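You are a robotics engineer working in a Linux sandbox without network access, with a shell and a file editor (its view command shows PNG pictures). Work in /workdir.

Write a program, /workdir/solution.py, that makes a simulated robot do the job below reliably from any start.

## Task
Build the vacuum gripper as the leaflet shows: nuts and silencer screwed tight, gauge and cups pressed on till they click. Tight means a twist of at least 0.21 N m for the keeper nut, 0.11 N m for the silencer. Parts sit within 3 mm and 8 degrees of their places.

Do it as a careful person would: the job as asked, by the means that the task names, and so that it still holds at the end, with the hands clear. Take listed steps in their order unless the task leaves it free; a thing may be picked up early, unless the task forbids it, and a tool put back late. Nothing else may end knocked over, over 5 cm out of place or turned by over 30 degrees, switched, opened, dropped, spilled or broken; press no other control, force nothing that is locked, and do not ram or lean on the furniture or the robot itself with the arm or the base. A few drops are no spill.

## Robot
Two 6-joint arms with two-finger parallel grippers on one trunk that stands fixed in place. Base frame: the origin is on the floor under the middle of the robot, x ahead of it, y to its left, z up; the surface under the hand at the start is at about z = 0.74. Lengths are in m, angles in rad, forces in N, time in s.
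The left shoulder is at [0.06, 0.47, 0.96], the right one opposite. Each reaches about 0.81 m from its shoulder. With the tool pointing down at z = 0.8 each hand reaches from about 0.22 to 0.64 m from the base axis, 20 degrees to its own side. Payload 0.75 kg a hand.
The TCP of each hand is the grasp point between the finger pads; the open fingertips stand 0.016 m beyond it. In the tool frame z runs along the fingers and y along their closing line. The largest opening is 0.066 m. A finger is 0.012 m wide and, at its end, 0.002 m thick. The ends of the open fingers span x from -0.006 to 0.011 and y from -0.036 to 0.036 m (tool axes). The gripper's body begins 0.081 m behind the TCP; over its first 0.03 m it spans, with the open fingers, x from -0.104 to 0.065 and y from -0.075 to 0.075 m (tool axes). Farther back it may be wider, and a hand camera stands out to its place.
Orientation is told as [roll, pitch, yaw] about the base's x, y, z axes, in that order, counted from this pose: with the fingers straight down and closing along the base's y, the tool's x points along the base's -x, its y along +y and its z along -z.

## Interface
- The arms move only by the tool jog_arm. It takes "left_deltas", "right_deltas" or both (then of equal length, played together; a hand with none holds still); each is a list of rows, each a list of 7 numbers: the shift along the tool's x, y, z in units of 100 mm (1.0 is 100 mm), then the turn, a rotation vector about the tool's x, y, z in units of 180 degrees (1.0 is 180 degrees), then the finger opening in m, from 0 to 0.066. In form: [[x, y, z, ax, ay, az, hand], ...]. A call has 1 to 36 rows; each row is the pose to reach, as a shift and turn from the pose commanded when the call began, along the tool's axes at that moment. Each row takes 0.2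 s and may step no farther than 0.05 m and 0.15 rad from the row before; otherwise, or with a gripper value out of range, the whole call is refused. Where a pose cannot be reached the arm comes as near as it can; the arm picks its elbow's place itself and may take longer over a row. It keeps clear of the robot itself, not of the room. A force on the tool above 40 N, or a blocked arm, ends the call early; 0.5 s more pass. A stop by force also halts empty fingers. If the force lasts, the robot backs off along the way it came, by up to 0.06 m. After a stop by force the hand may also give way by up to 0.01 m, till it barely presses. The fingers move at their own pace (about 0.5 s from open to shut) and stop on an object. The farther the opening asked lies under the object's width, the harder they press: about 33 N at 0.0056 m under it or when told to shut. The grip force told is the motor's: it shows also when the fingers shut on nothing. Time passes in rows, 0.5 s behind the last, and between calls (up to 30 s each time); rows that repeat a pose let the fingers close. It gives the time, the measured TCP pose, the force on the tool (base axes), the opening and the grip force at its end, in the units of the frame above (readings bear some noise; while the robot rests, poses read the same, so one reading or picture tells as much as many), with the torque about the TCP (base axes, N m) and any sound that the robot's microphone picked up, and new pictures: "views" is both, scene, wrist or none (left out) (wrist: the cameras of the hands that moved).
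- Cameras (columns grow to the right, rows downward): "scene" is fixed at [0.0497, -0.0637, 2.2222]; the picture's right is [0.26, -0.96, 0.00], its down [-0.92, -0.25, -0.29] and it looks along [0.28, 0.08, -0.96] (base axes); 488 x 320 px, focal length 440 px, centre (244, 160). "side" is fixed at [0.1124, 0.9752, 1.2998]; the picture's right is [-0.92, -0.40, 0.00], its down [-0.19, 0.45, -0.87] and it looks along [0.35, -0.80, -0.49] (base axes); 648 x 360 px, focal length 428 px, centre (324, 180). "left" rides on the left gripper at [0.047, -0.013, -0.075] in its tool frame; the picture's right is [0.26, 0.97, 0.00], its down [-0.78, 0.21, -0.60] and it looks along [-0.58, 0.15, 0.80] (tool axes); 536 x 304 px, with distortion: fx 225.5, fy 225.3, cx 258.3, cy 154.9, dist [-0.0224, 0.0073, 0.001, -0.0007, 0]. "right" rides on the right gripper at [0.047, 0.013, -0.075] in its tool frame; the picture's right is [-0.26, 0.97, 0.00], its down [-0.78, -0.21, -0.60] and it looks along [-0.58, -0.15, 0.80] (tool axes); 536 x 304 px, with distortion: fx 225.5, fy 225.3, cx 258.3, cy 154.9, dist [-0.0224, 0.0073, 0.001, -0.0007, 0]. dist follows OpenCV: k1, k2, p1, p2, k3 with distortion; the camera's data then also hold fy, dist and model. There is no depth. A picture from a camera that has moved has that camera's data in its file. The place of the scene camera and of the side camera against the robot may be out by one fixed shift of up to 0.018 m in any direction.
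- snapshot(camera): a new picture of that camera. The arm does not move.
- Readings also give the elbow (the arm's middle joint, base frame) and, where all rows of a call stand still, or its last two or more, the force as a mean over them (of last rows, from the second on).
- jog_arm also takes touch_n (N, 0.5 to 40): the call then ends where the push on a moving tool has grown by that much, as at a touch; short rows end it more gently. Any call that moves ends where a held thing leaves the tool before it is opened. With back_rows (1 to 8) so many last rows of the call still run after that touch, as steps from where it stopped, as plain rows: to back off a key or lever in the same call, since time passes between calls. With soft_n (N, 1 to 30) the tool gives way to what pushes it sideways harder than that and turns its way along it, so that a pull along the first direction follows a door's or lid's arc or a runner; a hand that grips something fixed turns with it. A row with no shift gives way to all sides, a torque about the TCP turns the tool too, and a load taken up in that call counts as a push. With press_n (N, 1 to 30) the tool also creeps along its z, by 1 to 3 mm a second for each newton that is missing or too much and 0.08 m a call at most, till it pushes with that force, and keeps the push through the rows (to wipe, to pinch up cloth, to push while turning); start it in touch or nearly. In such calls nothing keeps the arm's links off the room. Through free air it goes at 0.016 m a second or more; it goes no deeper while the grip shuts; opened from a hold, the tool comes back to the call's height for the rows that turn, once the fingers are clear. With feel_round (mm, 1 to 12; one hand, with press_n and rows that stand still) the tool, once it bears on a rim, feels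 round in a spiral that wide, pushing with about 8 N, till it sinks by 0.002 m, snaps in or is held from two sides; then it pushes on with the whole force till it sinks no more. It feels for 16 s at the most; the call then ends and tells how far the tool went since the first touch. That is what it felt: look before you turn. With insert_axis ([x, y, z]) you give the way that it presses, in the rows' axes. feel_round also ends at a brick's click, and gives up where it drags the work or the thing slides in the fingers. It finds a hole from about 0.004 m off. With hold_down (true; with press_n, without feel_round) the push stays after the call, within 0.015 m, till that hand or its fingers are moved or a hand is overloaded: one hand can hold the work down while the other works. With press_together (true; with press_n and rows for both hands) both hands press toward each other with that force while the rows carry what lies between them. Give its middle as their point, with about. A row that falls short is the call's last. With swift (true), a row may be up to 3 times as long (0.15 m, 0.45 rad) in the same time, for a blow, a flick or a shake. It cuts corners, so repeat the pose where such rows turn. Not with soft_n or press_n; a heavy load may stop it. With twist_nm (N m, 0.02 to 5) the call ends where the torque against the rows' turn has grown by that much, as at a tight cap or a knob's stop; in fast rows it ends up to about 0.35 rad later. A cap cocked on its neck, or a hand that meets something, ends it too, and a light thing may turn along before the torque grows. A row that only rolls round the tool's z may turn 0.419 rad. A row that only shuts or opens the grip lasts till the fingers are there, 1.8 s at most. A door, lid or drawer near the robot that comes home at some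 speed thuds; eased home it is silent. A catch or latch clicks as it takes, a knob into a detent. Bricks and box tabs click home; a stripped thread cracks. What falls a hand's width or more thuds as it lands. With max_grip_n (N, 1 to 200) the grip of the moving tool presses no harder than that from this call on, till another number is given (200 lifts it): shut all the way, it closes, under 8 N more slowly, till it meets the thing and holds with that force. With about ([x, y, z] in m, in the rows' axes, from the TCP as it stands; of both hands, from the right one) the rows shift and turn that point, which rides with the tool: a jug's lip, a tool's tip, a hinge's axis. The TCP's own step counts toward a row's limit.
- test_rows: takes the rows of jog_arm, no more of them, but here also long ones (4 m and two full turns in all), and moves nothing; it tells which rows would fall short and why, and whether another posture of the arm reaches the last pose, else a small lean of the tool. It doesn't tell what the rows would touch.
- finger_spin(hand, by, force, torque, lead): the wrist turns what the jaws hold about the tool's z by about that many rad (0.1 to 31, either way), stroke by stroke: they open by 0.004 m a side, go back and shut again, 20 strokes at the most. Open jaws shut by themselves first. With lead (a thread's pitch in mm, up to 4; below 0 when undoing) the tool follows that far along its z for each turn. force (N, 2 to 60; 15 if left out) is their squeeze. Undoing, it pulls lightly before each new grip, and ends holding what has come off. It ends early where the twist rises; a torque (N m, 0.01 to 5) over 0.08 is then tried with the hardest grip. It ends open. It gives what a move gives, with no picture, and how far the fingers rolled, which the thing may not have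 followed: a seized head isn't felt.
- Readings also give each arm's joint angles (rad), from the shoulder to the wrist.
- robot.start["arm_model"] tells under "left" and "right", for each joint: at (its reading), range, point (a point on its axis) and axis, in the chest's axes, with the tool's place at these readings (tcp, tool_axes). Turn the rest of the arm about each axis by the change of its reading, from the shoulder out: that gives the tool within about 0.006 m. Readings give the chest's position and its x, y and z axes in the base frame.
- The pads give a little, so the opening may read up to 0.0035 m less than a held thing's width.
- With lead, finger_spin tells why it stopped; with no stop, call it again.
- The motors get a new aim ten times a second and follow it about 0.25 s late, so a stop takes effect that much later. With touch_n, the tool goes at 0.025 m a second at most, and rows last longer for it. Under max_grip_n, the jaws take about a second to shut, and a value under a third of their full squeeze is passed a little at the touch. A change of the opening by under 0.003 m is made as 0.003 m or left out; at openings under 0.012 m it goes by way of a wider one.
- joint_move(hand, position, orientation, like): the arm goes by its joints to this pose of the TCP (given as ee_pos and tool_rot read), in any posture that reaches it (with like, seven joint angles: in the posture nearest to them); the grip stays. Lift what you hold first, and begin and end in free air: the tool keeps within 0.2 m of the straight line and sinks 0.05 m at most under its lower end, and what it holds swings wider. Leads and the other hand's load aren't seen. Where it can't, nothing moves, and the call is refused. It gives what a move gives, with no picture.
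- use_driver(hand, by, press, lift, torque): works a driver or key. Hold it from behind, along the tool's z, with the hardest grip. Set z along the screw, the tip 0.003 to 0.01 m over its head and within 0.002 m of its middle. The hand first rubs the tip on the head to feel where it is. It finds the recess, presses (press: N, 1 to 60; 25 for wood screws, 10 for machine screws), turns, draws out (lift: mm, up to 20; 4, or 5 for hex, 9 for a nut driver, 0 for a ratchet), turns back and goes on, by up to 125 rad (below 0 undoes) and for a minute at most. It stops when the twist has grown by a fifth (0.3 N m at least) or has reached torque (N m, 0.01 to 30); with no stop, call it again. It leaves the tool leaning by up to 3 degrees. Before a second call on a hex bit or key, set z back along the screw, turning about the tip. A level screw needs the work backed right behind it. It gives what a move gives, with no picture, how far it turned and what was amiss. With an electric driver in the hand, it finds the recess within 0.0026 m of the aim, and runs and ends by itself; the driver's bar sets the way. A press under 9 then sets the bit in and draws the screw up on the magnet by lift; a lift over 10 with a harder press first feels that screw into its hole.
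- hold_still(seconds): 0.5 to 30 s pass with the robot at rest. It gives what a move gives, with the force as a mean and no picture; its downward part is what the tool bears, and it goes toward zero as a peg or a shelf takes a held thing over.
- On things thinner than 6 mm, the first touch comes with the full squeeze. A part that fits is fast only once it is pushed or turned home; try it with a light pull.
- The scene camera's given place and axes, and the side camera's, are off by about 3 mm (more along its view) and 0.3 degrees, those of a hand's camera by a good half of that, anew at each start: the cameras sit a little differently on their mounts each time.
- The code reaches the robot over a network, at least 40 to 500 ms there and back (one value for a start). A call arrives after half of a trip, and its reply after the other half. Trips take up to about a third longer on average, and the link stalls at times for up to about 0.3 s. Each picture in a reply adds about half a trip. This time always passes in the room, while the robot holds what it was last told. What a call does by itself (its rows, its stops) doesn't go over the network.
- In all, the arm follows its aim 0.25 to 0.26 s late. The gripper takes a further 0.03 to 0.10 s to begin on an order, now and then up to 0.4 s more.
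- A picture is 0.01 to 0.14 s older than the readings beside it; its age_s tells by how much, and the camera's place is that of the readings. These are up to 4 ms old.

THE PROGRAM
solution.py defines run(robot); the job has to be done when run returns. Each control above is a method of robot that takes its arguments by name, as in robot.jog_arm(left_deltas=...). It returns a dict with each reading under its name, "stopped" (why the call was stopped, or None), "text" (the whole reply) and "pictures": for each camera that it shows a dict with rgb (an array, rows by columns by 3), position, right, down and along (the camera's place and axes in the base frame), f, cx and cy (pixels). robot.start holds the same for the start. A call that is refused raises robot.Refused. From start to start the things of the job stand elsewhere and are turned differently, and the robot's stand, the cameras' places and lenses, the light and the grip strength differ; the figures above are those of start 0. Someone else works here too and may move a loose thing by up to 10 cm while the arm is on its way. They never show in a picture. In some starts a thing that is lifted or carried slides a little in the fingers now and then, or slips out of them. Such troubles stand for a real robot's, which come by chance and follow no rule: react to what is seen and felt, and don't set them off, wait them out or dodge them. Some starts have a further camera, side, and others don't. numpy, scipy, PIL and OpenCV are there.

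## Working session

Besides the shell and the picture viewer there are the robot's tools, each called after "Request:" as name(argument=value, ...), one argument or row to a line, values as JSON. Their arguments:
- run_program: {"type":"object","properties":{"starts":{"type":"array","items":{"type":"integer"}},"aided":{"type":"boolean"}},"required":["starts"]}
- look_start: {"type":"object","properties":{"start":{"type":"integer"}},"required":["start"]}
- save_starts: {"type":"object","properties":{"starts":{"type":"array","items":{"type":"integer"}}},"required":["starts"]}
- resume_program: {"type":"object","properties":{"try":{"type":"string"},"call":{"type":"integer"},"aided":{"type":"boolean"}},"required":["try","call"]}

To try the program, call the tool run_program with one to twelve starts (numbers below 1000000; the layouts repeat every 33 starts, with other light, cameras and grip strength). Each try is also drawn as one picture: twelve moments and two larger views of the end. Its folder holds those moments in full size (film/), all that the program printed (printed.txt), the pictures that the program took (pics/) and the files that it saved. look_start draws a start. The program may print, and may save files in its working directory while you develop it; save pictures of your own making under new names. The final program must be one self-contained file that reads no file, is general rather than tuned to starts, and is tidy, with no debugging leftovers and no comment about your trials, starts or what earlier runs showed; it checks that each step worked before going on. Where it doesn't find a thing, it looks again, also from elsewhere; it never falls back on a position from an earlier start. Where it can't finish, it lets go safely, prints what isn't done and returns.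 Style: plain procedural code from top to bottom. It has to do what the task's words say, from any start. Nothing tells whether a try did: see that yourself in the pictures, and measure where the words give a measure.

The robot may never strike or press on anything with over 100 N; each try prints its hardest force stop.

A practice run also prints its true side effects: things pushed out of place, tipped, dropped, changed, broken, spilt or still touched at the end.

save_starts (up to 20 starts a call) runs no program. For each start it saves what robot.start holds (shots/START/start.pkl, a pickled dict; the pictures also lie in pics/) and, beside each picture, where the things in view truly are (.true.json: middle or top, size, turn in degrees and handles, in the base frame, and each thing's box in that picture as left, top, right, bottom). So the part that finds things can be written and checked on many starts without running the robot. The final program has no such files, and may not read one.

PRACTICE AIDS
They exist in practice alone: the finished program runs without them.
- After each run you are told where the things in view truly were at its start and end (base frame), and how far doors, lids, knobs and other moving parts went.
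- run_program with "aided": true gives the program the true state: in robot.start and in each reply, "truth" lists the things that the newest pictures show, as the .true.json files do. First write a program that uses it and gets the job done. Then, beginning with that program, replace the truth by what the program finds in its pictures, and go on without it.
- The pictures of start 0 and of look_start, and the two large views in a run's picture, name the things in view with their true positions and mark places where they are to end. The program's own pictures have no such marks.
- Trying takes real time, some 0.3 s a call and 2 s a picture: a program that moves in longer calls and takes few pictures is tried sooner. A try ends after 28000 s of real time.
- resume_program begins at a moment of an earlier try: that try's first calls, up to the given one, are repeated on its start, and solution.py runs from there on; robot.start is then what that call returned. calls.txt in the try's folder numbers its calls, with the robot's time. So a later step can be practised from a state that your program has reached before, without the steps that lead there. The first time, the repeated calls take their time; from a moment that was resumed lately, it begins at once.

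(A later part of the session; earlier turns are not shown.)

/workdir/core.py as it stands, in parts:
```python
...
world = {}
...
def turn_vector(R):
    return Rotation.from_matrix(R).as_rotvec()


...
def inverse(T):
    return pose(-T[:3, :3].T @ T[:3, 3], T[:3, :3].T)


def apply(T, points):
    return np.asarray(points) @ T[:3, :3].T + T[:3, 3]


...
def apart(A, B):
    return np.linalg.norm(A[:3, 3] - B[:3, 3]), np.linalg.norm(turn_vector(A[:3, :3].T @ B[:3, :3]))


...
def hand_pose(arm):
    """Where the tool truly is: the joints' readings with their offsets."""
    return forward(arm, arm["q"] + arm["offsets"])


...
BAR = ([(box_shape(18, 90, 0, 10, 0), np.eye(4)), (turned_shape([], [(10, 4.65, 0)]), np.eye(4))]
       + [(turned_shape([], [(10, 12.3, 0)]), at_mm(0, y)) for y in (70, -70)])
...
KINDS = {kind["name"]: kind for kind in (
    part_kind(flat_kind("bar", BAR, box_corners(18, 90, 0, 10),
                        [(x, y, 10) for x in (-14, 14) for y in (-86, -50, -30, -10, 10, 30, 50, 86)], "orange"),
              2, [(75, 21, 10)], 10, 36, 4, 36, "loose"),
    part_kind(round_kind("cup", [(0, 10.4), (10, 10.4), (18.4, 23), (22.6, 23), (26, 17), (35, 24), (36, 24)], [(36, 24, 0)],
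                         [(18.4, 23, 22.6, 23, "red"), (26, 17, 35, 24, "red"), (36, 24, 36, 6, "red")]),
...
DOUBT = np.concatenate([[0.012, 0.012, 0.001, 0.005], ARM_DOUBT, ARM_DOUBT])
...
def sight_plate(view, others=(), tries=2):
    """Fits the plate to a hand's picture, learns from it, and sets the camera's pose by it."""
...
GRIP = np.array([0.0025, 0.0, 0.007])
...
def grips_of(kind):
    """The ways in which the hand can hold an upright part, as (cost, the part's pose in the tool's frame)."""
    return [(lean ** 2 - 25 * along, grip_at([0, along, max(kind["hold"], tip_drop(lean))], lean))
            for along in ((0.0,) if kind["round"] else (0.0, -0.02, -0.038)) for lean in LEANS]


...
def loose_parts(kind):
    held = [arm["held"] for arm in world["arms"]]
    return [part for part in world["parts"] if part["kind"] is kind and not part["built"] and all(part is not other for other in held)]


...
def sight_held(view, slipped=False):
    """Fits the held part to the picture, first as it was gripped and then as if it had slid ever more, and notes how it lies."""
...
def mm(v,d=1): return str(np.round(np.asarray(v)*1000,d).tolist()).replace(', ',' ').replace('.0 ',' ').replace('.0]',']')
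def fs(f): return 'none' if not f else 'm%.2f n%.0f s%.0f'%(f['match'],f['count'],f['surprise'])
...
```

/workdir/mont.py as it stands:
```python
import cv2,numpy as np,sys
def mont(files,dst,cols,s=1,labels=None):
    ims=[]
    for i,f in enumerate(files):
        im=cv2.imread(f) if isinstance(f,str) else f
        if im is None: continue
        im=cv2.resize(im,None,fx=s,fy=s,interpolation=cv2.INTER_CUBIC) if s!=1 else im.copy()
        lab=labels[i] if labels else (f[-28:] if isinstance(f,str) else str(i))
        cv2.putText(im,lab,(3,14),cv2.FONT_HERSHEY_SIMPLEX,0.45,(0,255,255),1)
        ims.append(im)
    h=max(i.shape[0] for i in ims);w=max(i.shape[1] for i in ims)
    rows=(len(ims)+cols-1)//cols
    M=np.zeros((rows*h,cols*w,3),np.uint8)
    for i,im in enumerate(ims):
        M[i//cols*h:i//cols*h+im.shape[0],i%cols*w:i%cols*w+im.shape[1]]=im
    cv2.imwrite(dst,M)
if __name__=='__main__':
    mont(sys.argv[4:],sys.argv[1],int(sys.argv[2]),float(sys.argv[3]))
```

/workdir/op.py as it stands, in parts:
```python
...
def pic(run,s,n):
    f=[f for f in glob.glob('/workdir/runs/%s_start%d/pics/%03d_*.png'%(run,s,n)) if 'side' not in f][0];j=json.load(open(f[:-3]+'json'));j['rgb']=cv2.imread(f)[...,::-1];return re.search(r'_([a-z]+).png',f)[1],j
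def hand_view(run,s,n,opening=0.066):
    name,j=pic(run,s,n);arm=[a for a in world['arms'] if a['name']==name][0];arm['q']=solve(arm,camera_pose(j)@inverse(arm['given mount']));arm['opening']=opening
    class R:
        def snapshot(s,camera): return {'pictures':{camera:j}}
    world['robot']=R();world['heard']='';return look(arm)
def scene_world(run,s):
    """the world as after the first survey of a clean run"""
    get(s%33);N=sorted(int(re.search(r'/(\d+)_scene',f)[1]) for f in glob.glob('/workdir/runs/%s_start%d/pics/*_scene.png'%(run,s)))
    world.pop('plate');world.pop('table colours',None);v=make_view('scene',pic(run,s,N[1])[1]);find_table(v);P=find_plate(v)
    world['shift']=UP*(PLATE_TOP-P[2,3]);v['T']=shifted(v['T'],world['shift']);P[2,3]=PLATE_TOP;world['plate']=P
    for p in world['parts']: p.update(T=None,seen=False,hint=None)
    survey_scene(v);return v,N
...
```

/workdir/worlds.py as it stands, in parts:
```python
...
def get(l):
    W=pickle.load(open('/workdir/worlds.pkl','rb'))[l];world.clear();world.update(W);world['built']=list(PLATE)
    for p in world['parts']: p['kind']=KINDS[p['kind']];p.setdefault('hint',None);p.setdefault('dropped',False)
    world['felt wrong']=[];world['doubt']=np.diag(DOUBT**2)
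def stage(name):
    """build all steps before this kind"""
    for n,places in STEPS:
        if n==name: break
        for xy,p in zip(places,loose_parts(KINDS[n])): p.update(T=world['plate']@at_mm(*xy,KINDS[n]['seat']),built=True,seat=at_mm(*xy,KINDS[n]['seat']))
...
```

View /workdir/v/m.png

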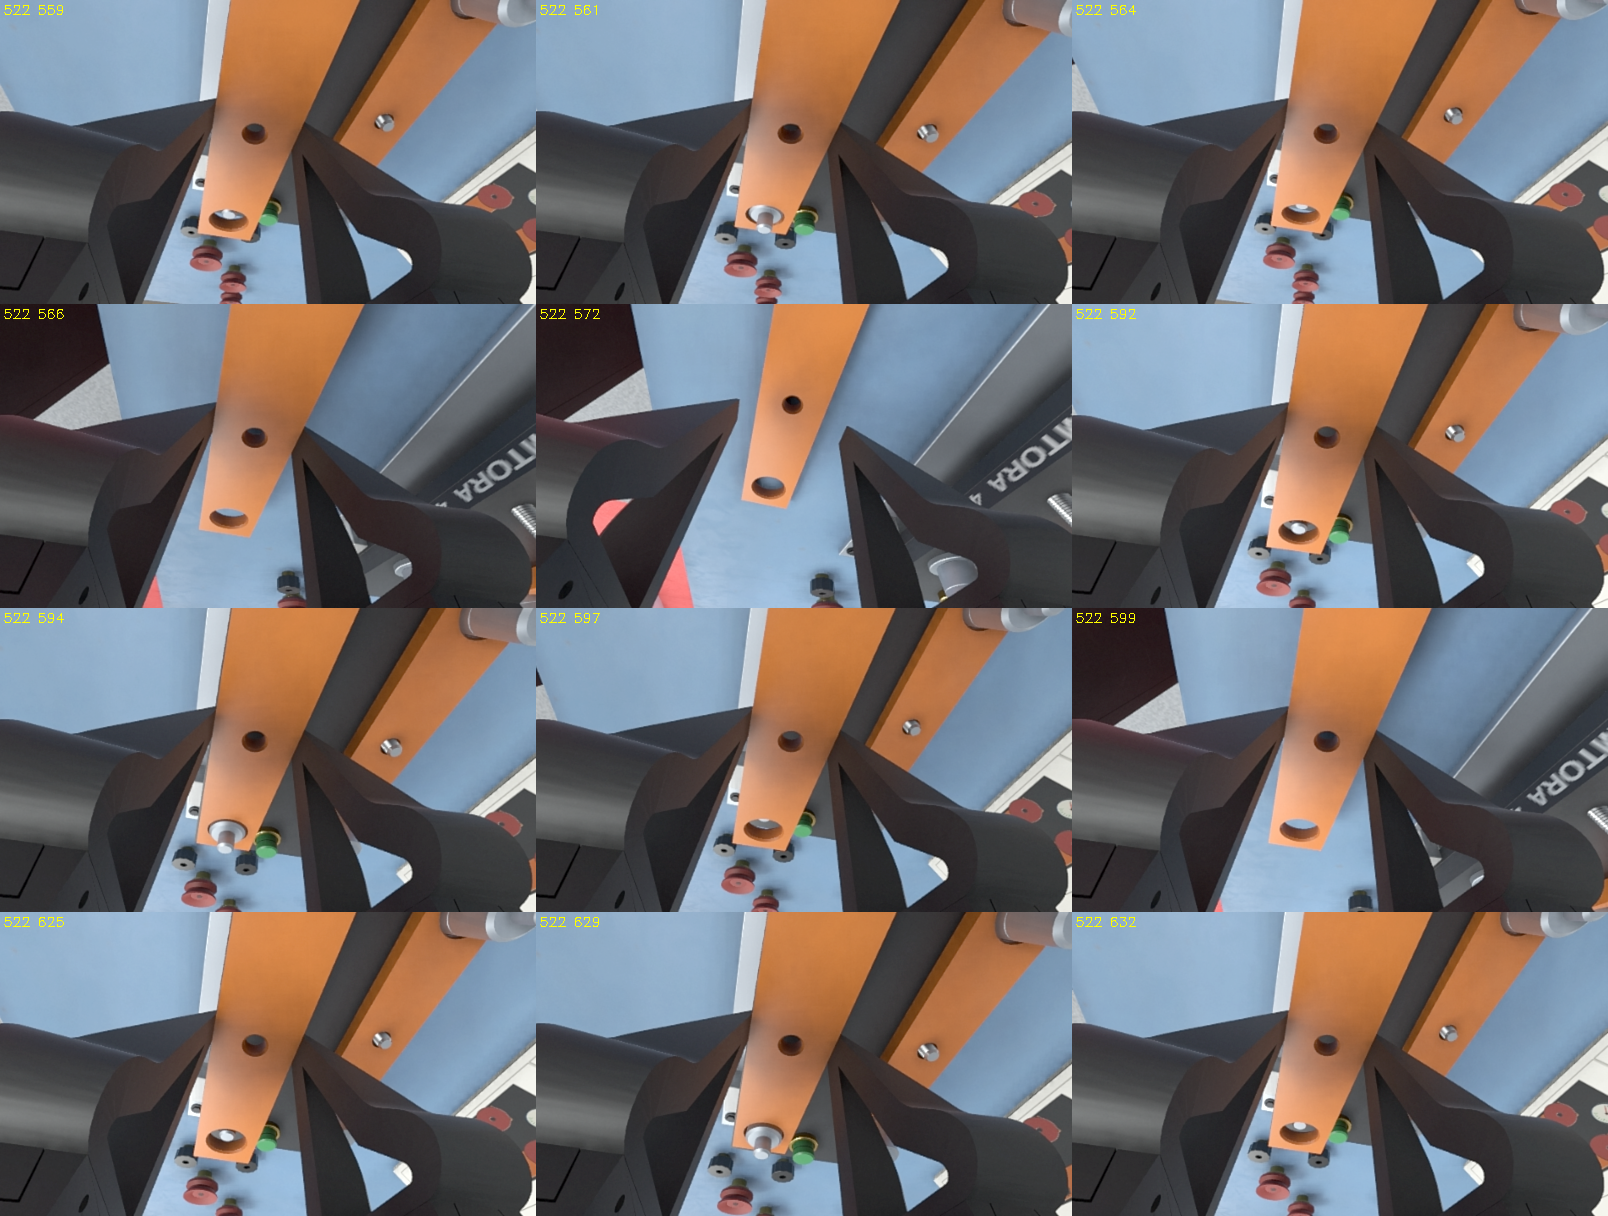

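View /workdir/v/m2.png

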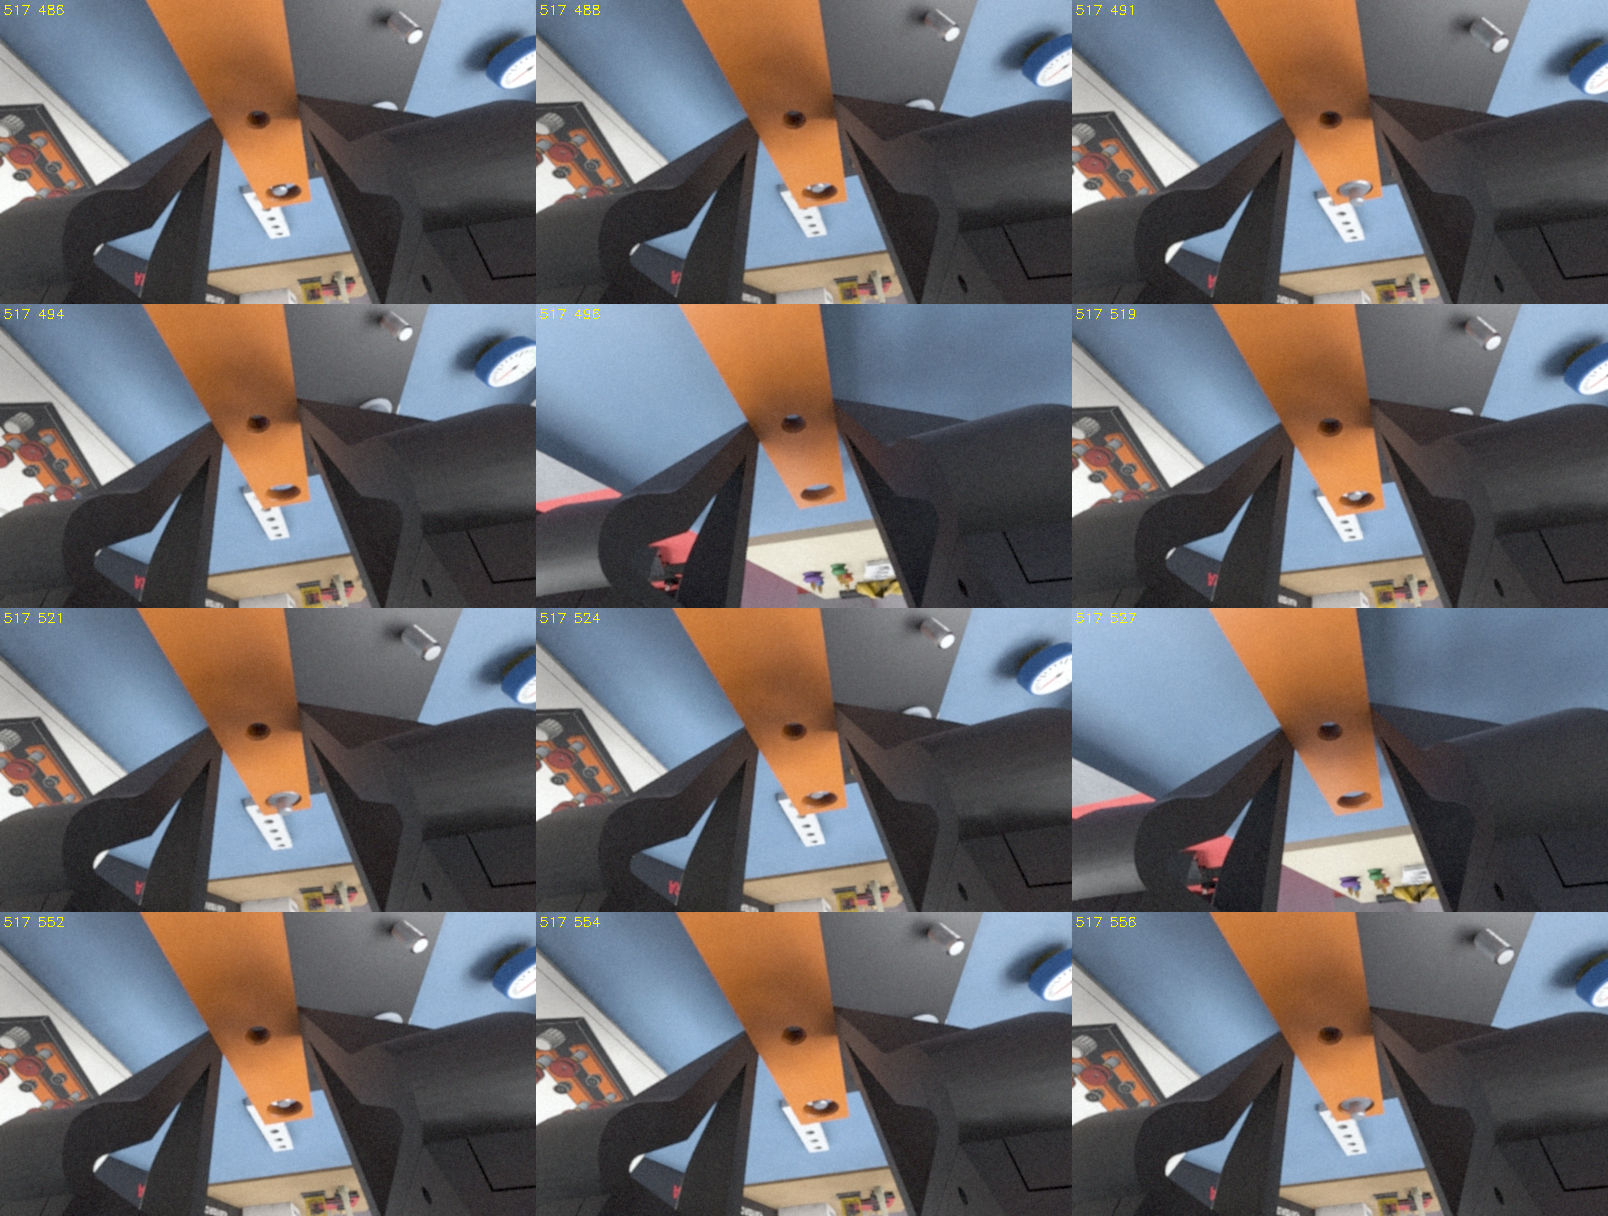

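```bash
cd /workdir; cat > dbar.py <<'E'
from op import *
import core
core.SHOW[0]=False
def series(run,s,ns):
    get(s%33)
    name=pic(run,s,ns[0])[0];arm=[a for a in world['arms'] if a['name']==name][0]
    arm['mount']=arm['given mount'];arm['offsets']=np.zeros(6)
    arm['held']=loose_parts(KINDS['bar'])[0]
    best=None;core.say=lambda *a:None
    for c,g in grips_of(KINDS['bar']):
        arm['in hand']=g;f=sight_held(hand_view(run,s,ns[0],0.0357))
        if f and (not best or f['match']>best[0]):best=f['match'],arm['in hand']
    arm['in hand']=best[1]
    for n in ns:
        b=arm['in hand'];v=hand_view(run,s,n,0.0357)
        core.say=lambda *a:print('   ',*a)
        sight_held(v);print(s,n,'tip',mm(apart(b,arm['in hand'])[1],0),mm(turn_vector(b[:3,:3].T@arm['in hand'][:3,:3]),0),'z',mm(hand_pose(arm)[2,3]))
series('036',522,[553,555,557,559,561,564,566])
series('036',522,[588,590,592,594,597,599])
series('036',522,[621,623,625,629,632])
series('036',517,[484,486,488,491,494,496])
series('036',517,[517,519,521,524,527])
series('036',517,[550,552,554,556,559])
E
python dbar.py 2>&1 | cut -c1-150; grep -n "def grips_of" -A22 src/f_plan.py; grep -n "def fs" -A3 core.py
```

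```text
      held m0.88 n128 s0 | m0.89 n128 s1 |  [0 -0 -0][-0 0 -1]
522 553 tip 1.0 [-0 0 1] z 849.2
      held m0.89 n129 s0 | m0.90 n130 s1 |  [-0 0 -0][-0 0 -0]
522 555 tip 0.0 [-0 0 0] z 845.5
      held m0.90 n129 s0 | m0.90 n131 s0 |  [0.2 -0.1 -0.2][-0 2 -1]
522 557 tip 2.0 [-2 0 1] z 847.5
      held m0.90 n129 s0 | m0.90 n129 s0 |  [0.1 -0 -0.1][-0 1 -0]
522 559 tip 1.0 [-1 0 0] z 847.1
      held m0.40 n58 s1 | m0.83 n118 s1 | SLID [0.5 0 0.2][-0 48 3]
522 561 tip 49.0 [-48 1 -3] z 837.2
      held m0.89 n127 s1 | m0.90 n129 s0 |  [0.1 0.1 0.3][-0 5 2]
522 564 tip 5.0 [-5 0 -2] z 854.7
      held m0.89 n128 s0 | m0.89 n128 s0 |  [-0.3 -0 0][-0 2 -0]
522 566 tip 2.0 [-2 -0 0] z 783.2
      held m0.90 n132 s0 | m0.90 n132 s0 |  [-0 -0 -0][0 0 -0]
522 588 tip 0.0 [-0 -0 0] z 850.0
      held m0.91 n131 s0 | m0.91 n132 s0 |  [0.1 -0.1 -0.3][-0 2 -1]
522 590 tip 2.0 [-2 0 1] z 846.5
      held m0.91 n132 s0 | m0.91 n132 s0 |  [0.1 -0 -0.1][0 1 -0]
522 592 tip 1.0 [-1 -0 0] z 845.3
      held m0.43 n63 s4 | m0.80 n116 s2 | SLID [0.5 -0.2 -0.3][-0 64 -2]
522 594 tip 64.0 [-64 1 2] z 834.2
      held m0.87 n126 s1 | m0.89 n130 s1 |  [-0.1 0.2 0.3][0 -3 1]
522 597 tip 3.0 [3 -0 -1] z 857.5
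      held m0.89 n130 s1 | m0.89 n131 s0 |  [-0.2 0.1 0.3][1 -2 1]
522 599 tip 3.0 [2 -1 -1] z 781.1
      held m0.88 n128 s0 | m0.88 n128 s0 |  [0 -0 -0][0 -0 0]
522 621 tip 0.0 [0 -0 -0] z 850.7
      held m0.89 n130 s1 | m0.90 n130 s0 |  [0.2 -0.1 -0.3][0 2 -1]
522 623 tip 2.0 [-2 -0 1] z 845.6
      held m0.90 n131 s0 | m0.90 n131 s0 |  [0.2 -0.1 -0.2][0 1 -1]
522 625 tip 1.0 [-1 -0 1] z 846.1
      held m0.43 n61 s2 | m0.75 n109 s2 | SLID [0.5 0 0.3][0 76 -2]
522 629 tip 76.0 [-76 -0 2] z 834.0
      held m0.89 n130 s1 | m0.90 n131 s0 |  [-0.2 0.1 0.3][0 -3 1]
522 632 tip 3.0 [3 -0 -1] z 854.8
      held m0.78 n112 s0 | m0.78 n112 s0 |  [0.1 0 -0.1][0 0 1]
517 484 tip 1.0 [-0 0 -1] z 850.1
      held m0.80 n115 s0 | m0.80 n115 s0 |  [0.2 0 -0.1][-0 0 0]
517 486 tip 0.0 [-0 0 -0] z 848.5
      held m0.79 n114 s0 | m0.79 n114 s0 |  [0 0 -0][0 0 -0]
517 488 tip 0.0 [-0 -0 0] z 850.6
      held m0.40 n57 s1 | m0.76 n109 s1 | SLID [2.1 0.1 -0.9][-0 29 -2]
517 491 tip 29.0 [-29 -1 2] z 840.3
      held m0.78 n112 s0 | m0.80 n116 s1 |  [-0.1 -0 0.1][0 1 1]
517 494 tip 1.0 [-1 -0 -1] z 859.4
      held m0.79 n115 s0 | m0.79 n115 s0 |  [0.3 -0 0][0 -1 0]
517 496 tip 1.0 [1 -0 -0] z 786.8
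      held m0.80 n116 s0 | m0.80 n116 s0 |  [0.1 0 -0.1][-1 0 0]
517 517 tip 1.0 [-0 1 0] z 852.5
      held m0.80 n116 s0 | m0.80 n116 s0 |  [0 0 -0.1][-1 -0 0]
517 519 tip 1.0 [0 1 0] z 847.2
      held m0.38 n55 s0 | m0.80 n116 s1 | SLID [2.1 0.1 -0.9][1 36 2]
517 521 tip 36.0 [-36 -0 -2] z 838.6
      held m0.76 n111 s0 | m0.78 n113 s1 |  [-0 -0 0][0 2 1]
517 524 tip 2.0 [-2 -0 -1] z 853.2
      held m0.74 n109 s0 | m0.79 n116 s1 |  [0 -0 0.1][1 -0 1]
517 527 tip 1.0 [0 -0 -1] z 784.1
      held m0.79 n115 s0 | m0.79 n115 s0 |  [-0.1 -0 0.1][-0 -0 -0]
517 550 tip 0.0 [0 0 0] z 845.6
      held m0.81 n118 s0 | m0.81 n118 s0 |  [0 -0 0.1][-1 -0 0]
517 552 tip 1.0 [0 1 0] z 848.8
      held m0.81 n119 s0 | m0.81 n119 s0 |  [-0.1 -0 -0][-0 -0 0]
517 554 tip 0.0 [0 0 -0] z 847.7
      held m0.41 n59 s2 | m0.78 n113 s0 | SLID [0.4 0 -0.1][0 31 2]
517 556 tip 31.0 [-31 0 -2] z 838.3
      held m0.77 n112 s0 | m0.77 n113 s0 |  [-0 -0 -0][1 1 1]
517 559 tip 1.0 [-1 -0 -1] z 855.2
107:def grips_of(kind):
108-    """The ways in which the hand can hold an upright part, as (cost, the part's pose in the tool's frame)."""
109-    return [(lean ** 2 - 25 * along, grip_at([0, along, max(kind["hold"], tip_drop(lean))], lean))
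110-            for along in ((0.0,) if kind["round"] else (0.0, -0.02, -0.038)) for lean in LEANS]
111-
112-
113-def fetch_grips(kind):
114-    """Grips that will do only to fetch a part from a tight place: by its very top, or with the hand leaning back."""
115-    tops = [(cost + lean ** 2, grip_at([0, 0, min(kind["height"], 0.04) + over], lean)) for cost, over in ((1.0, 0.001), (3.0, 0.004))
116-            for lean in np.radians([*range(0, 35, 5), *np.arange(35, 56, 2.5)])]
117-    backs = [(1.0 + lean ** 2, grip_at([0, 0, max(kind["hold"], tip_drop(lean))], -lean)) for lean in LEANS[2:8]]
118-    return tops + backs if kind["round"] else []
119-
120-
121-def side_grips(kind):
122-    """The ways in which the hand can hold a part that lies, or that it is to lay down or turn over: across it, or by its ends."""
123-    if not kind["round"]:
124-        return grips_of(kind)
125-    grips, hold = [], min(kind["hold"], kind["height"] - 0.005)
126-    for lean in np.radians([35, 40, 45, 50, 55, 70, 90, 110, 125, 130, 135, 140, 145, 160, 180]):
127-        over = max(0.0, tip_drop(lean - math.pi / 2) - kind["width"] / 2)
128-        along = min(hold, kind["height"] - tip_drop(math.pi - lean)) if lean > 2 else hold
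129-        along = kind["height"] / 2 if kind["even"] and abs(math.cos(lean)) < 0.5 else along
2262:def fs(f): return 'none' if not f else 'm%.2f n%.0f s%.0f'%(f['match'],f['count'],f['surprise'])
2263-def change(A,B): return mm(B[:3,3]-A[:3,3])+mm(turn_vector(B[:3,:3]@A[:3,:3].T),0)
2264-def draw(view,items,scale=2,others=(),gamma=0.7):
2265-    im=(255*(view['rgb'].clip(0,255)/255)**gamma).astype(np.uint8)[...,::-1]
```

```bash
cd /workdir; cat >> op.py <<'E'
def relearn(run,s):
    """world as after learning, from a clean run's pictures"""
    import core
    keep=core.say;core.say=lambda *a:None;core.SHOW[0]=False
    v,N=scene_world(run,s)
    world['plate guess']=world['plate'].copy();world['sightings']=[];world['errors']=np.zeros(len(DOUBT));world['doubt']=np.diag(DOUBT**2)
    for a in world['arms']: a['offsets']=np.zeros(6);a['learnt']=False;a['mount']=a['given mount'];a['held']=None
    ns=sorted(int(re.search(r'/(\d+)_',f[-16:])[1]) for f in glob.glob('/workdir/runs/%s_start%d/pics/0[0-3]?_*t.png'%(run,s)))
    for n in ns:
        if N[1]<n<N[2]: sight_plate(hand_view(run,s,n),tries=6)
    for a in world['arms']:a['learnt']=True
    core.say=keep
E
cat > dbar.py <<'E'
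from op import *
import core
core.SHOW[0]=False
def series(run,s,ns):
    name=pic(run,s,ns[0])[0];arm=[a for a in world['arms'] if a['name']==name][0]
    for a in world['arms']:a['held']=None
    arm['held']=world['parts'][0]
    best=None;core.say=lambda *a:None
    for c,g in grips_of(KINDS['bar']):
        arm['in hand']=g;f=sight_held(hand_view(run,s,ns[0],0.0357))
        if f and (not best or f['match']>best[0]):best=f['match'],arm['in hand']
    arm['in hand']=best[1]
    for n in ns:
        b=arm['in hand'];v=hand_view(run,s,n,0.0357)
        sight_held(v);T=inverse(arm['mount'])@arm['in hand']
        f=sight_plate(v,[(sh,T@pl) for sh,pl in BAR])
        if not f: print(s,n,'no plate');continue
        L=inverse(f['T'])@T;x=40*np.sign(L[0,3])
        e=[apply(L,[0,y,0])*1000 for y in(.07,0,-.07)];e=[p-[x,70*np.round(p[1]/70),4] for p in e]
        print(s,n,fs(f),'tip',mm(apart(b,arm['in hand'])[1],0),'+y',np.round(e[0],1),'mid',np.round(e[1],1),'-y',np.round(e[2],1),'cam side',np.sign(apply(inverse(T),np.zeros(3))[1]),'grip',mm(apply(inverse(arm['in hand']),GRIP),0))
    print()
def prep(run,s):
    relearn(run,s)
    for p in world['parts']:p['T']=None
    stage('bar')
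if __name__=='__main__':
    prep('036',522)
    series('036',522,[488,490,492,494,496,502])
    series('036',522,[551,553,555,557,559,561,564])
    series('036',522,[586,588,590,592,594,597])
    series('036',522,[619,621,623,625,629,632])
    series('036',522,[656,658,660,662,664,666,668])
    series('036',522,[711,713,715,717])
    prep('036',517)
    series('036',517,[480,482,484,486,488,491,494])
    series('036',517,[515,517,519,521,524])
    series('036',517,[546,548,550,552,554,556,559])
    series('036',517,[576,578,580,582])
    series('036',517,[622,624,626,630,633])
    series('036',517,[655,657,659,661,663,665,667])
E
python dbar.py 2>&1 | cut -c1-170
```

```text
522 488 m0.69 n39 s3 tip 2.0 +y [-81.6 -17.4 -26.1] mid [-100.   -19.9  -24.2] -y [-118.3  -22.4  -22.4] cam side -1.0 grip [0 -0 12]
522 490 m0.79 n81 s1 tip 1.0 +y [ 0.8  0.5 66. ] mid [ 1.3  0.5 66.4] -y [ 1.7  0.5 66.9] cam side -1.0 grip [0 -0 12]
522 492 m0.76 n74 s1 tip 1.0 +y [-2.  -2.6 41.7] mid [-1.8 -2.6 42.2] -y [-1.7 -2.6 42.6] cam side -1.0 grip [0 -0 12]
522 494 m0.74 n70 s0 tip 0.0 +y [-1.2  0.  36.7] mid [-0.6  0.  37.2] -y [ 0.1  0.  37.7] cam side -1.0 grip [0 -0 12]
522 496 m0.75 n74 s0 tip 0.0 +y [-0.6  0.3 38.4] mid [ 0.2  0.3 38.9] -y [ 1.1  0.3 39.5] cam side -1.0 grip [0 -0 12]
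522 502 m0.81 n80 s1 tip 10.0 +y [-0.4  0.7 26.8] mid [ 0.3  0.7 26.4] -y [ 1.   0.7 26.1] cam side -1.0 grip [0 -0 12]

522 551 m0.55 n58 s1 tip 1.0 +y [-1.7 -2.3 70.7] mid [-1.3 -2.3 70.3] -y [-0.9 -2.3 69.8] cam side -1.0 grip [1 -1 10]
522 553 m0.54 n118 s2 tip 1.0 +y [ 1.1  1.3 42.5] mid [ 1.3  1.3 42. ] -y [ 1.5  1.3 41.5] cam side -1.0 grip [1 -1 10]
522 555 m0.57 n125 s3 tip 0.0 +y [ 0.6  0.8 38.8] mid [ 0.7  0.8 38.4] -y [ 0.7  0.8 38. ] cam side -1.0 grip [1 -1 10]
522 557 m0.56 n120 s2 tip 2.0 +y [ 0.7 -0.2 40.3] mid [ 0.7 -0.2 40.2] -y [ 0.7 -0.2 40.1] cam side -1.0 grip [0 -1 10]
522 559 m0.55 n116 s2 tip 1.0 +y [ 0.7 -0.5 40.1] mid [ 0.6 -0.5 39.9] -y [ 0.5 -0.5 39.8] cam side -1.0 grip [0 -1 10]
522 561 m0.57 n153 s1 tip 49.0 +y [-0.3  0.7 26.6] mid [-0.3  0.7 29.6] -y [-0.3  0.6 32.5] cam side -1.0 grip [0 -1 10]
522 564 m0.54 n102 s1 tip 5.0 +y [ 0.3 -0.9 42.7] mid [ 0.8 -1.  47.1] -y [ 1.3 -1.2 51.5] cam side -1.0 grip [0 -1 10]

522 586 m0.54 n90 s1 tip 0.0 +y [-0.5 -0.8 66.8] mid [-0.4 -0.8 66.4] -y [-0.2 -0.8 66. ] cam side -1.0 grip [0 -0 10]
522 588 m0.55 n118 s1 tip 0.0 +y [-0.5  1.  43.4] mid [-0.3  1.  43. ] -y [ 0.   1.  42.7] cam side -1.0 grip [0 -0 10]
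522 590 m0.55 n131 s1 tip 2.0 +y [ 0.4  0.5 39.8] mid [ 0.5  0.5 39.8] -y [ 0.7  0.5 39.8] cam side -1.0 grip [0 -0 10]
522 592 m0.53 n124 s1 tip 1.0 +y [ 0.3  0.3 38.5] mid [ 0.4  0.3 38.6] -y [ 0.5  0.3 38.8] cam side -1.0 grip [0 -0 10]
522 594 m0.59 n180 s1 tip 57.0 +y [ 0.4  0.5 23.1] mid [ 0.1  0.4 26.9] -y [-0.2  0.2 30.7] cam side -1.0 grip [0 -1 10]
522 597 m0.57 n123 s1 tip 0.0 +y [ 1.2 -0.9 45.4] mid [ 1.1 -1.1 50.4] -y [ 1.  -1.3 55.4] cam side -1.0 grip [0 -1 10]

522 619 m0.56 n104 s1 tip 0.0 +y [-1.4  0.8 65.9] mid [-1.2  0.8 65.3] -y [-0.9  0.8 64.7] cam side -1.0 grip [0 -0 10]
522 621 m0.53 n115 s1 tip 1.0 +y [-0.3  0.  44.6] mid [-0.1  0.  44. ] -y [ 0.   0.  43.4] cam side -1.0 grip [0 -0 10]
522 623 m0.54 n128 s1 tip 2.0 +y [-0.   0.8 39.3] mid [ 0.1  0.8 39.1] -y [ 0.1  0.8 38.8] cam side -1.0 grip [0 -0 10]
522 625 m0.55 n128 s1 tip 2.0 +y [ 0.3 -0.  39.8] mid [ 0.2 -0.  39.8] -y [ 0.2 -0.  39.7] cam side -1.0 grip [0 -0 9]
522 629 m0.59 n194 s1 tip 76.0 +y [-0.2  1.1 21.9] mid [-0.4  0.9 27.3] -y [-0.6  0.7 32.8] cam side -1.0 grip [0 -0 10]
522 632 m0.57 n128 s1 tip 3.0 +y [ 0.9 -0.3 42.4] mid [ 0.7 -0.5 48.1] -y [ 0.6 -0.8 53.7] cam side -1.0 grip [0 -0 10]

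522 656 m0.54 n72 s1 tip 2.0 +y [ 0.4  0.  64.6] mid [ 0.2  0.  64.5] -y [ 0.   0.  64.4] cam side -1.0 grip [0 1 11]
522 658 m0.56 n112 s1 tip 1.0 +y [ 0.6  1.1 44.7] mid [ 0.2  1.1 44.7] -y [-0.2  1.1 44.7] cam side -1.0 grip [0 1 11]
522 660 m0.56 n117 s1 tip 1.0 +y [-0.3 -0.9 37.7] mid [-0.5 -0.9 37.8] -y [-0.8 -0.9 37.8] cam side -1.0 grip [0 1 11]
522 662 m0.56 n111 s1 tip 1.0 +y [-1.  -0.7 38.1] mid [-1.2 -0.7 38.5] -y [-1.3 -0.7 38.8] cam side -1.0 grip [0 1 11]
522 664 m0.55 n115 s0 tip 1.0 +y [ 1.5 -0.6 38.1] mid [ 1.3 -0.6 38.4] -y [ 1.1 -0.6 38.7] cam side -1.0 grip [0 1 11]
522 666 m0.56 n120 s0 tip 2.0 +y [ 0.6  0.1 38.3] mid [ 0.4  0.1 39. ] -y [ 0.1  0.1 39.7] cam side -1.0 grip [0 1 11]
522 668 m0.56 n139 s0 tip 4.0 +y [ 0.8  0.4 29.6] mid [ 0.4  0.4 30.1] -y [-0.   0.4 30.6] cam side -1.0 grip [0 1 11]

522 711 m0.56 n94 s2 tip 0.0 +y [-1.  -0.2 69.1] mid [-0.9 -0.2 69.1] -y [-0.8 -0.2 69. ] cam side -1.0 grip [0 0 9]
522 713 m0.55 n123 s0 tip 3.0 +y [ 0.3 -0.1 43.1] mid [ 0.2 -0.1 43.2] -y [ 0.1 -0.1 43.3] cam side -1.0 grip [0 0 9]
522 715 m0.57 n131 s0 tip 3.0 +y [ 0.1  0.3 39.4] mid [-0.   0.3 39.7] -y [-0.2  0.3 39.9] cam side -1.0 grip [0 1 9]
522 717 m0.57 n147 s1 tip 16.0 +y [ 0.8  0.2 28.3] mid [ 0.4  0.1 29.8] -y [-0.   0.1 31.2] cam side -1.0 grip [0 0 10]

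517 480 m0.65 n54 s0 tip 1.0 +y [ 1.   4.8 63.1] mid [ 1.1  4.8 64. ] -y [ 1.2  4.8 64.9] cam side -1.0 grip [-0 -3 15]
517 482 m0.69 n54 s0 tip 1.0 +y [-0.6  2.2 41.1] mid [-0.2  2.2 42.4] -y [ 0.2  2.2 43.6] cam side -1.0 grip [-0 -2 15]
517 484 m0.65 n47 s0 tip 0.0 +y [-0.1  0.8 37.6] mid [ 0.2  0.8 38.8] -y [ 0.6  0.8 40.1] cam side -1.0 grip [-1 -2 15]
517 486 m0.65 n54 s1 tip 0.0 +y [-1.9  2.9 35.4] mid [-1.6  2.9 36.9] -y [-1.3  3.  38.5] cam side -1.0 grip [-1 -2 15]
517 488 m0.66 n52 s0 tip 0.0 +y [-0.2  2.6 38.1] mid [ 0.1  2.6 39.5] -y [ 0.4  2.6 41. ] cam side -1.0 grip [-1 -2 15]
517 491 m0.64 n67 s1 tip 28.0 +y [ 0.3 -0.6 25.9] mid [ 0.4 -0.5 29.4] -y [ 0.5 -0.4 32.8] cam side -1.0 grip [-1 -0 15]
517 494 m0.68 n60 s0 tip 1.0 +y [ 0.2 -1.4 44.6] mid [ 1.  -1.2 48.8] -y [ 1.8 -1.1 52.9] cam side -1.0 grip [-1 -0 15]

517 515 m0.65 n57 s0 tip 1.0 +y [-1.5  0.5 68.8] mid [-1.   0.5 68.4] -y [-0.6  0.5 68.1] cam side -1.0 grip [-1 1 13]
517 517 m0.66 n50 s0 tip 3.0 +y [-0.8 -0.8 44.1] mid [ 0.1 -0.8 44.1] -y [ 1.1 -0.8 44. ] cam side -1.0 grip [-1 0 13]
517 519 m0.73 n53 s0 tip 1.0 +y [-0.9 -0.1 38.9] mid [-0.  -0.1 38.9] -y [ 0.8 -0.1 39. ] cam side -1.0 grip [-1 0 12]
517 521 m0.66 n65 s0 tip 46.0 +y [-0.   0.3 27.3] mid [ 0.3  0.4 30.7] -y [ 0.7  0.4 34. ] cam side -1.0 grip [-1 0 12]
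517 524 m0.65 n50 s0 tip 2.0 +y [-1.3 -0.3 40.8] mid [-0.3 -0.1 45.2] -y [ 0.8  0.  49.5] cam side -1.0 grip [-1 0 12]

517 546 m0.66 n60 s0 tip 0.0 +y [ 1.6  1.8 66. ] mid [ 1.6  1.8 66.9] -y [ 1.5  1.8 67.9] cam side -1.0 grip [-1 -2 12]
517 548 m0.65 n52 s0 tip 1.0 +y [ 0.2  1.4 41.7] mid [ 0.   1.5 42.9] -y [-0.1  1.5 44. ] cam side -1.0 grip [-1 -2 12]
517 550 m0.66 n56 s0 tip 0.0 +y [-0.6  1.4 35.6] mid [-0.7  1.4 37.1] -y [-0.9  1.4 38.6] cam side -1.0 grip [-1 -2 12]
517 552 m0.67 n51 s0 tip 1.0 +y [ 0.3  2.6 39.2] mid [ 0.5  2.6 40.6] -y [ 0.6  2.7 42. ] cam side -1.0 grip [-1 -2 12]
517 554 m0.67 n49 s0 tip 0.0 +y [ 0.   2.2 38. ] mid [ 0.3  2.3 39.5] -y [ 0.5  2.3 41.1] cam side -1.0 grip [-1 -2 12]
517 556 m0.69 n70 s1 tip 31.0 +y [ 0.7  1.8 26.6] mid [ 0.5  1.9 29.9] -y [ 0.3  1.9 33.2] cam side -1.0 grip [-1 -2 12]
517 559 m0.65 n54 s0 tip 1.0 +y [ 0.1  1.1 43. ] mid [ 0.5  1.2 47.1] -y [ 0.9  1.4 51.3] cam side -1.0 grip [-1 -2 12]

517 576 m0.65 n59 s0 tip 2.0 +y [ 1.7  1.5 65.8] mid [ 1.6  1.5 66.2] -y [ 1.4  1.5 66.6] cam side -1.0 grip [-1 -2 11]
517 578 m0.68 n52 s0 tip 1.0 +y [ 0.4  2.2 42. ] mid [-0.   2.2 42.8] -y [-0.4  2.2 43.7] cam side -1.0 grip [-1 -2 11]
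517 580 m0.69 n51 s0 tip 0.0 +y [-0.   2.1 38.8] mid [-0.1  2.1 39.6] -y [-0.3  2.1 40.4] cam side -1.0 grip [-1 -2 11]
517 582 m0.68 n71 s0 tip 26.0 +y [ 0.4 -0.5 25.6] mid [ 0.3 -0.4 28.3] -y [ 0.2 -0.4 31. ] cam side -1.0 grip [-1 -0 11]

517 622 m0.57 n82 s1 tip 0.0 +y [ 0.7  1.6 69.3] mid [ 0.9  1.6 69.2] -y [ 1.1  1.6 69.1] cam side -1.0 grip [-1 -0 10]
517 624 m0.54 n99 s0 tip 0.0 +y [-0.4 -0.7 42.1] mid [ 0.  -0.7 42. ] -y [ 0.4 -0.7 42. ] cam side -1.0 grip [-1 -0 10]
517 626 m0.54 n101 s0 tip 1.0 +y [-0.2 -0.5 38.2] mid [ 0.3 -0.5 38.4] -y [ 0.8 -0.5 38.7] cam side -1.0 grip [-1 -0 11]
517 630 no plate
517 633 m0.51 n85 s0 tip 2.0 +y [-1.4  0.5 47.4] mid [-0.3  0.5 45.2] -y [ 0.8  0.6 43. ] cam side -1.0 grip [-1 0 10]

517 655 m0.54 n74 s0 tip 0.0 +y [ 1.5  1.1 67.7] mid [ 1.5  1.1 67.8] -y [ 1.6  1.1 67.8] cam side -1.0 grip [-0 2 11]
517 657 m0.54 n95 s0 tip 4.0 +y [ 0.5 -0.7 44. ] mid [ 0.3 -0.7 44.4] -y [ 0.2 -0.7 44.7] cam side -1.0 grip [-0 2 11]
517 659 m0.53 n96 s0 tip 2.0 +y [ 0.2 -0.3 38.7] mid [-0.1 -0.3 39.2] -y [-0.3 -0.3 39.7] cam side -1.0 grip [-0 2 10]
517 661 m0.54 n99 s0 tip 1.0 +y [ 0.1 -0.3 37.2] mid [-0.2 -0.3 38.1] -y [-0.4 -0.3 39.1] cam side -1.0 grip [-0 2 10]
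517 663 m0.53 n96 s0 tip 1.0 +y [ 1.4  0.3 38.3] mid [ 1.1  0.3 39.1] -y [ 0.8  0.3 39.8] cam side -1.0 grip [-0 2 11]
517 665 m0.54 n99 s0 tip 3.0 +y [ 0.9 -0.4 38.5] mid [ 0.5 -0.4 39.7] -y [ 0.1 -0.4 40.9] cam side -1.0 grip [-0 2 10]
517 667 m0.55 n106 s0 tip 2.0 +y [ 0.  -1.  28.6] mid [-0.3 -1.  29.4] -y [-0.7 -1.  30.2] cam side -1.0 grip [0 2 10]
```

```bash
cd /workdir; python - <<'E'
import cv2,sys,glob
from mont import mont
def m(s,ns,dst):
    P='/workdir/runs/036_start%d/pics/'%s
    mont([(255*(cv2.imread(glob.glob(P+'%03d_*.png'%n)[0])/255.)**0.75).astype('uint8') for n in ns],dst,3,1,['%d %d'%(s,n) for n in ns])
import re
print(sorted(int(re.search(r'pics/(\d+)',f)[1]) for f in glob.glob('/workdir/runs/036_start517/pics/*.png') if 550<int(re.search(r'pics/(\d+)',f)[1])<650))
m(517,[556,559,567,580,582,596,599,601,603,605,626,630],'/workdir/v/m.png')
E
sed -n '455,520p' runs/036_start517/calls.txt | awk '{printf "%s %s %s; ", $1,$2,substr($4,1,4)}'
```

```text
[552, 554, 556, 559, 565, 567, 569, 571, 574, 576, 578, 580, 582, 596, 599, 601, 603, 605, 611, 613, 615, 617, 620, 622, 624, 626, 630, 633, 635, 640, 644, 646, 648]
455 620.8 snap; 456 622.9 jog_; 457 624.2 jog_; 458 625.6 jog_; 459 626.8 jog_; 460 626.9 snap; 461 628.6 jog_; 462 632.0 jog_; 463 632.1 snap; 464 637.4 jog_; 465 637.5 snap; 466 640.0 jog_; 467 640.1 snap; 468 642.2 jog_; 469 642.3 snap; 470 644.4 jog_; 471 645.6 jog_; 472 645.6 snap; 473 653.3 jog_; 474 653.3 snap; 475 655.8 jog_; 476 655.9 snap; 477 657.6 jog_; 478 657.6 snap; 479 659.8 jog_; 480 659.9 snap; 481 661.5 jog_; 482 662.7 jog_; 483 662.7 snap; 484 671.0 jog_; 485 671.1 snap; 486 673.1 jog_; 487 674.5 jog_; 488 676.3 jog_; 489 677.5 jog_; 490 677.5 snap; 491 679.3 jog_; 492 682.7 jog_; 493 682.8 snap; 494 688.1 jog_; 495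 688.2 snap; 496 690.7 jog_; 497 690.7 snap; 498 692.9 jog_; 499 692.9 snap; 500 695.0 jog_; 501 696.2 jog_; 502 696.2 snap; 503 704.0 jog_; 504 704.0 snap; 505 706.3 jog_; 506 706.4 snap; 507 708.1 jog_; 508 708.1 snap; 509 709.9 jog_; 510 710.0 snap; 511 711.7 jog_; 512 711.7 snap; 513 713.9 jog_; 514 714.0 snap; 515 715.6 jog_; 516 716.7 jog_; 517 716.8 snap; 518 725.1 jog_; 519 726.3 jog_; 520 727.5 jog_; 
```

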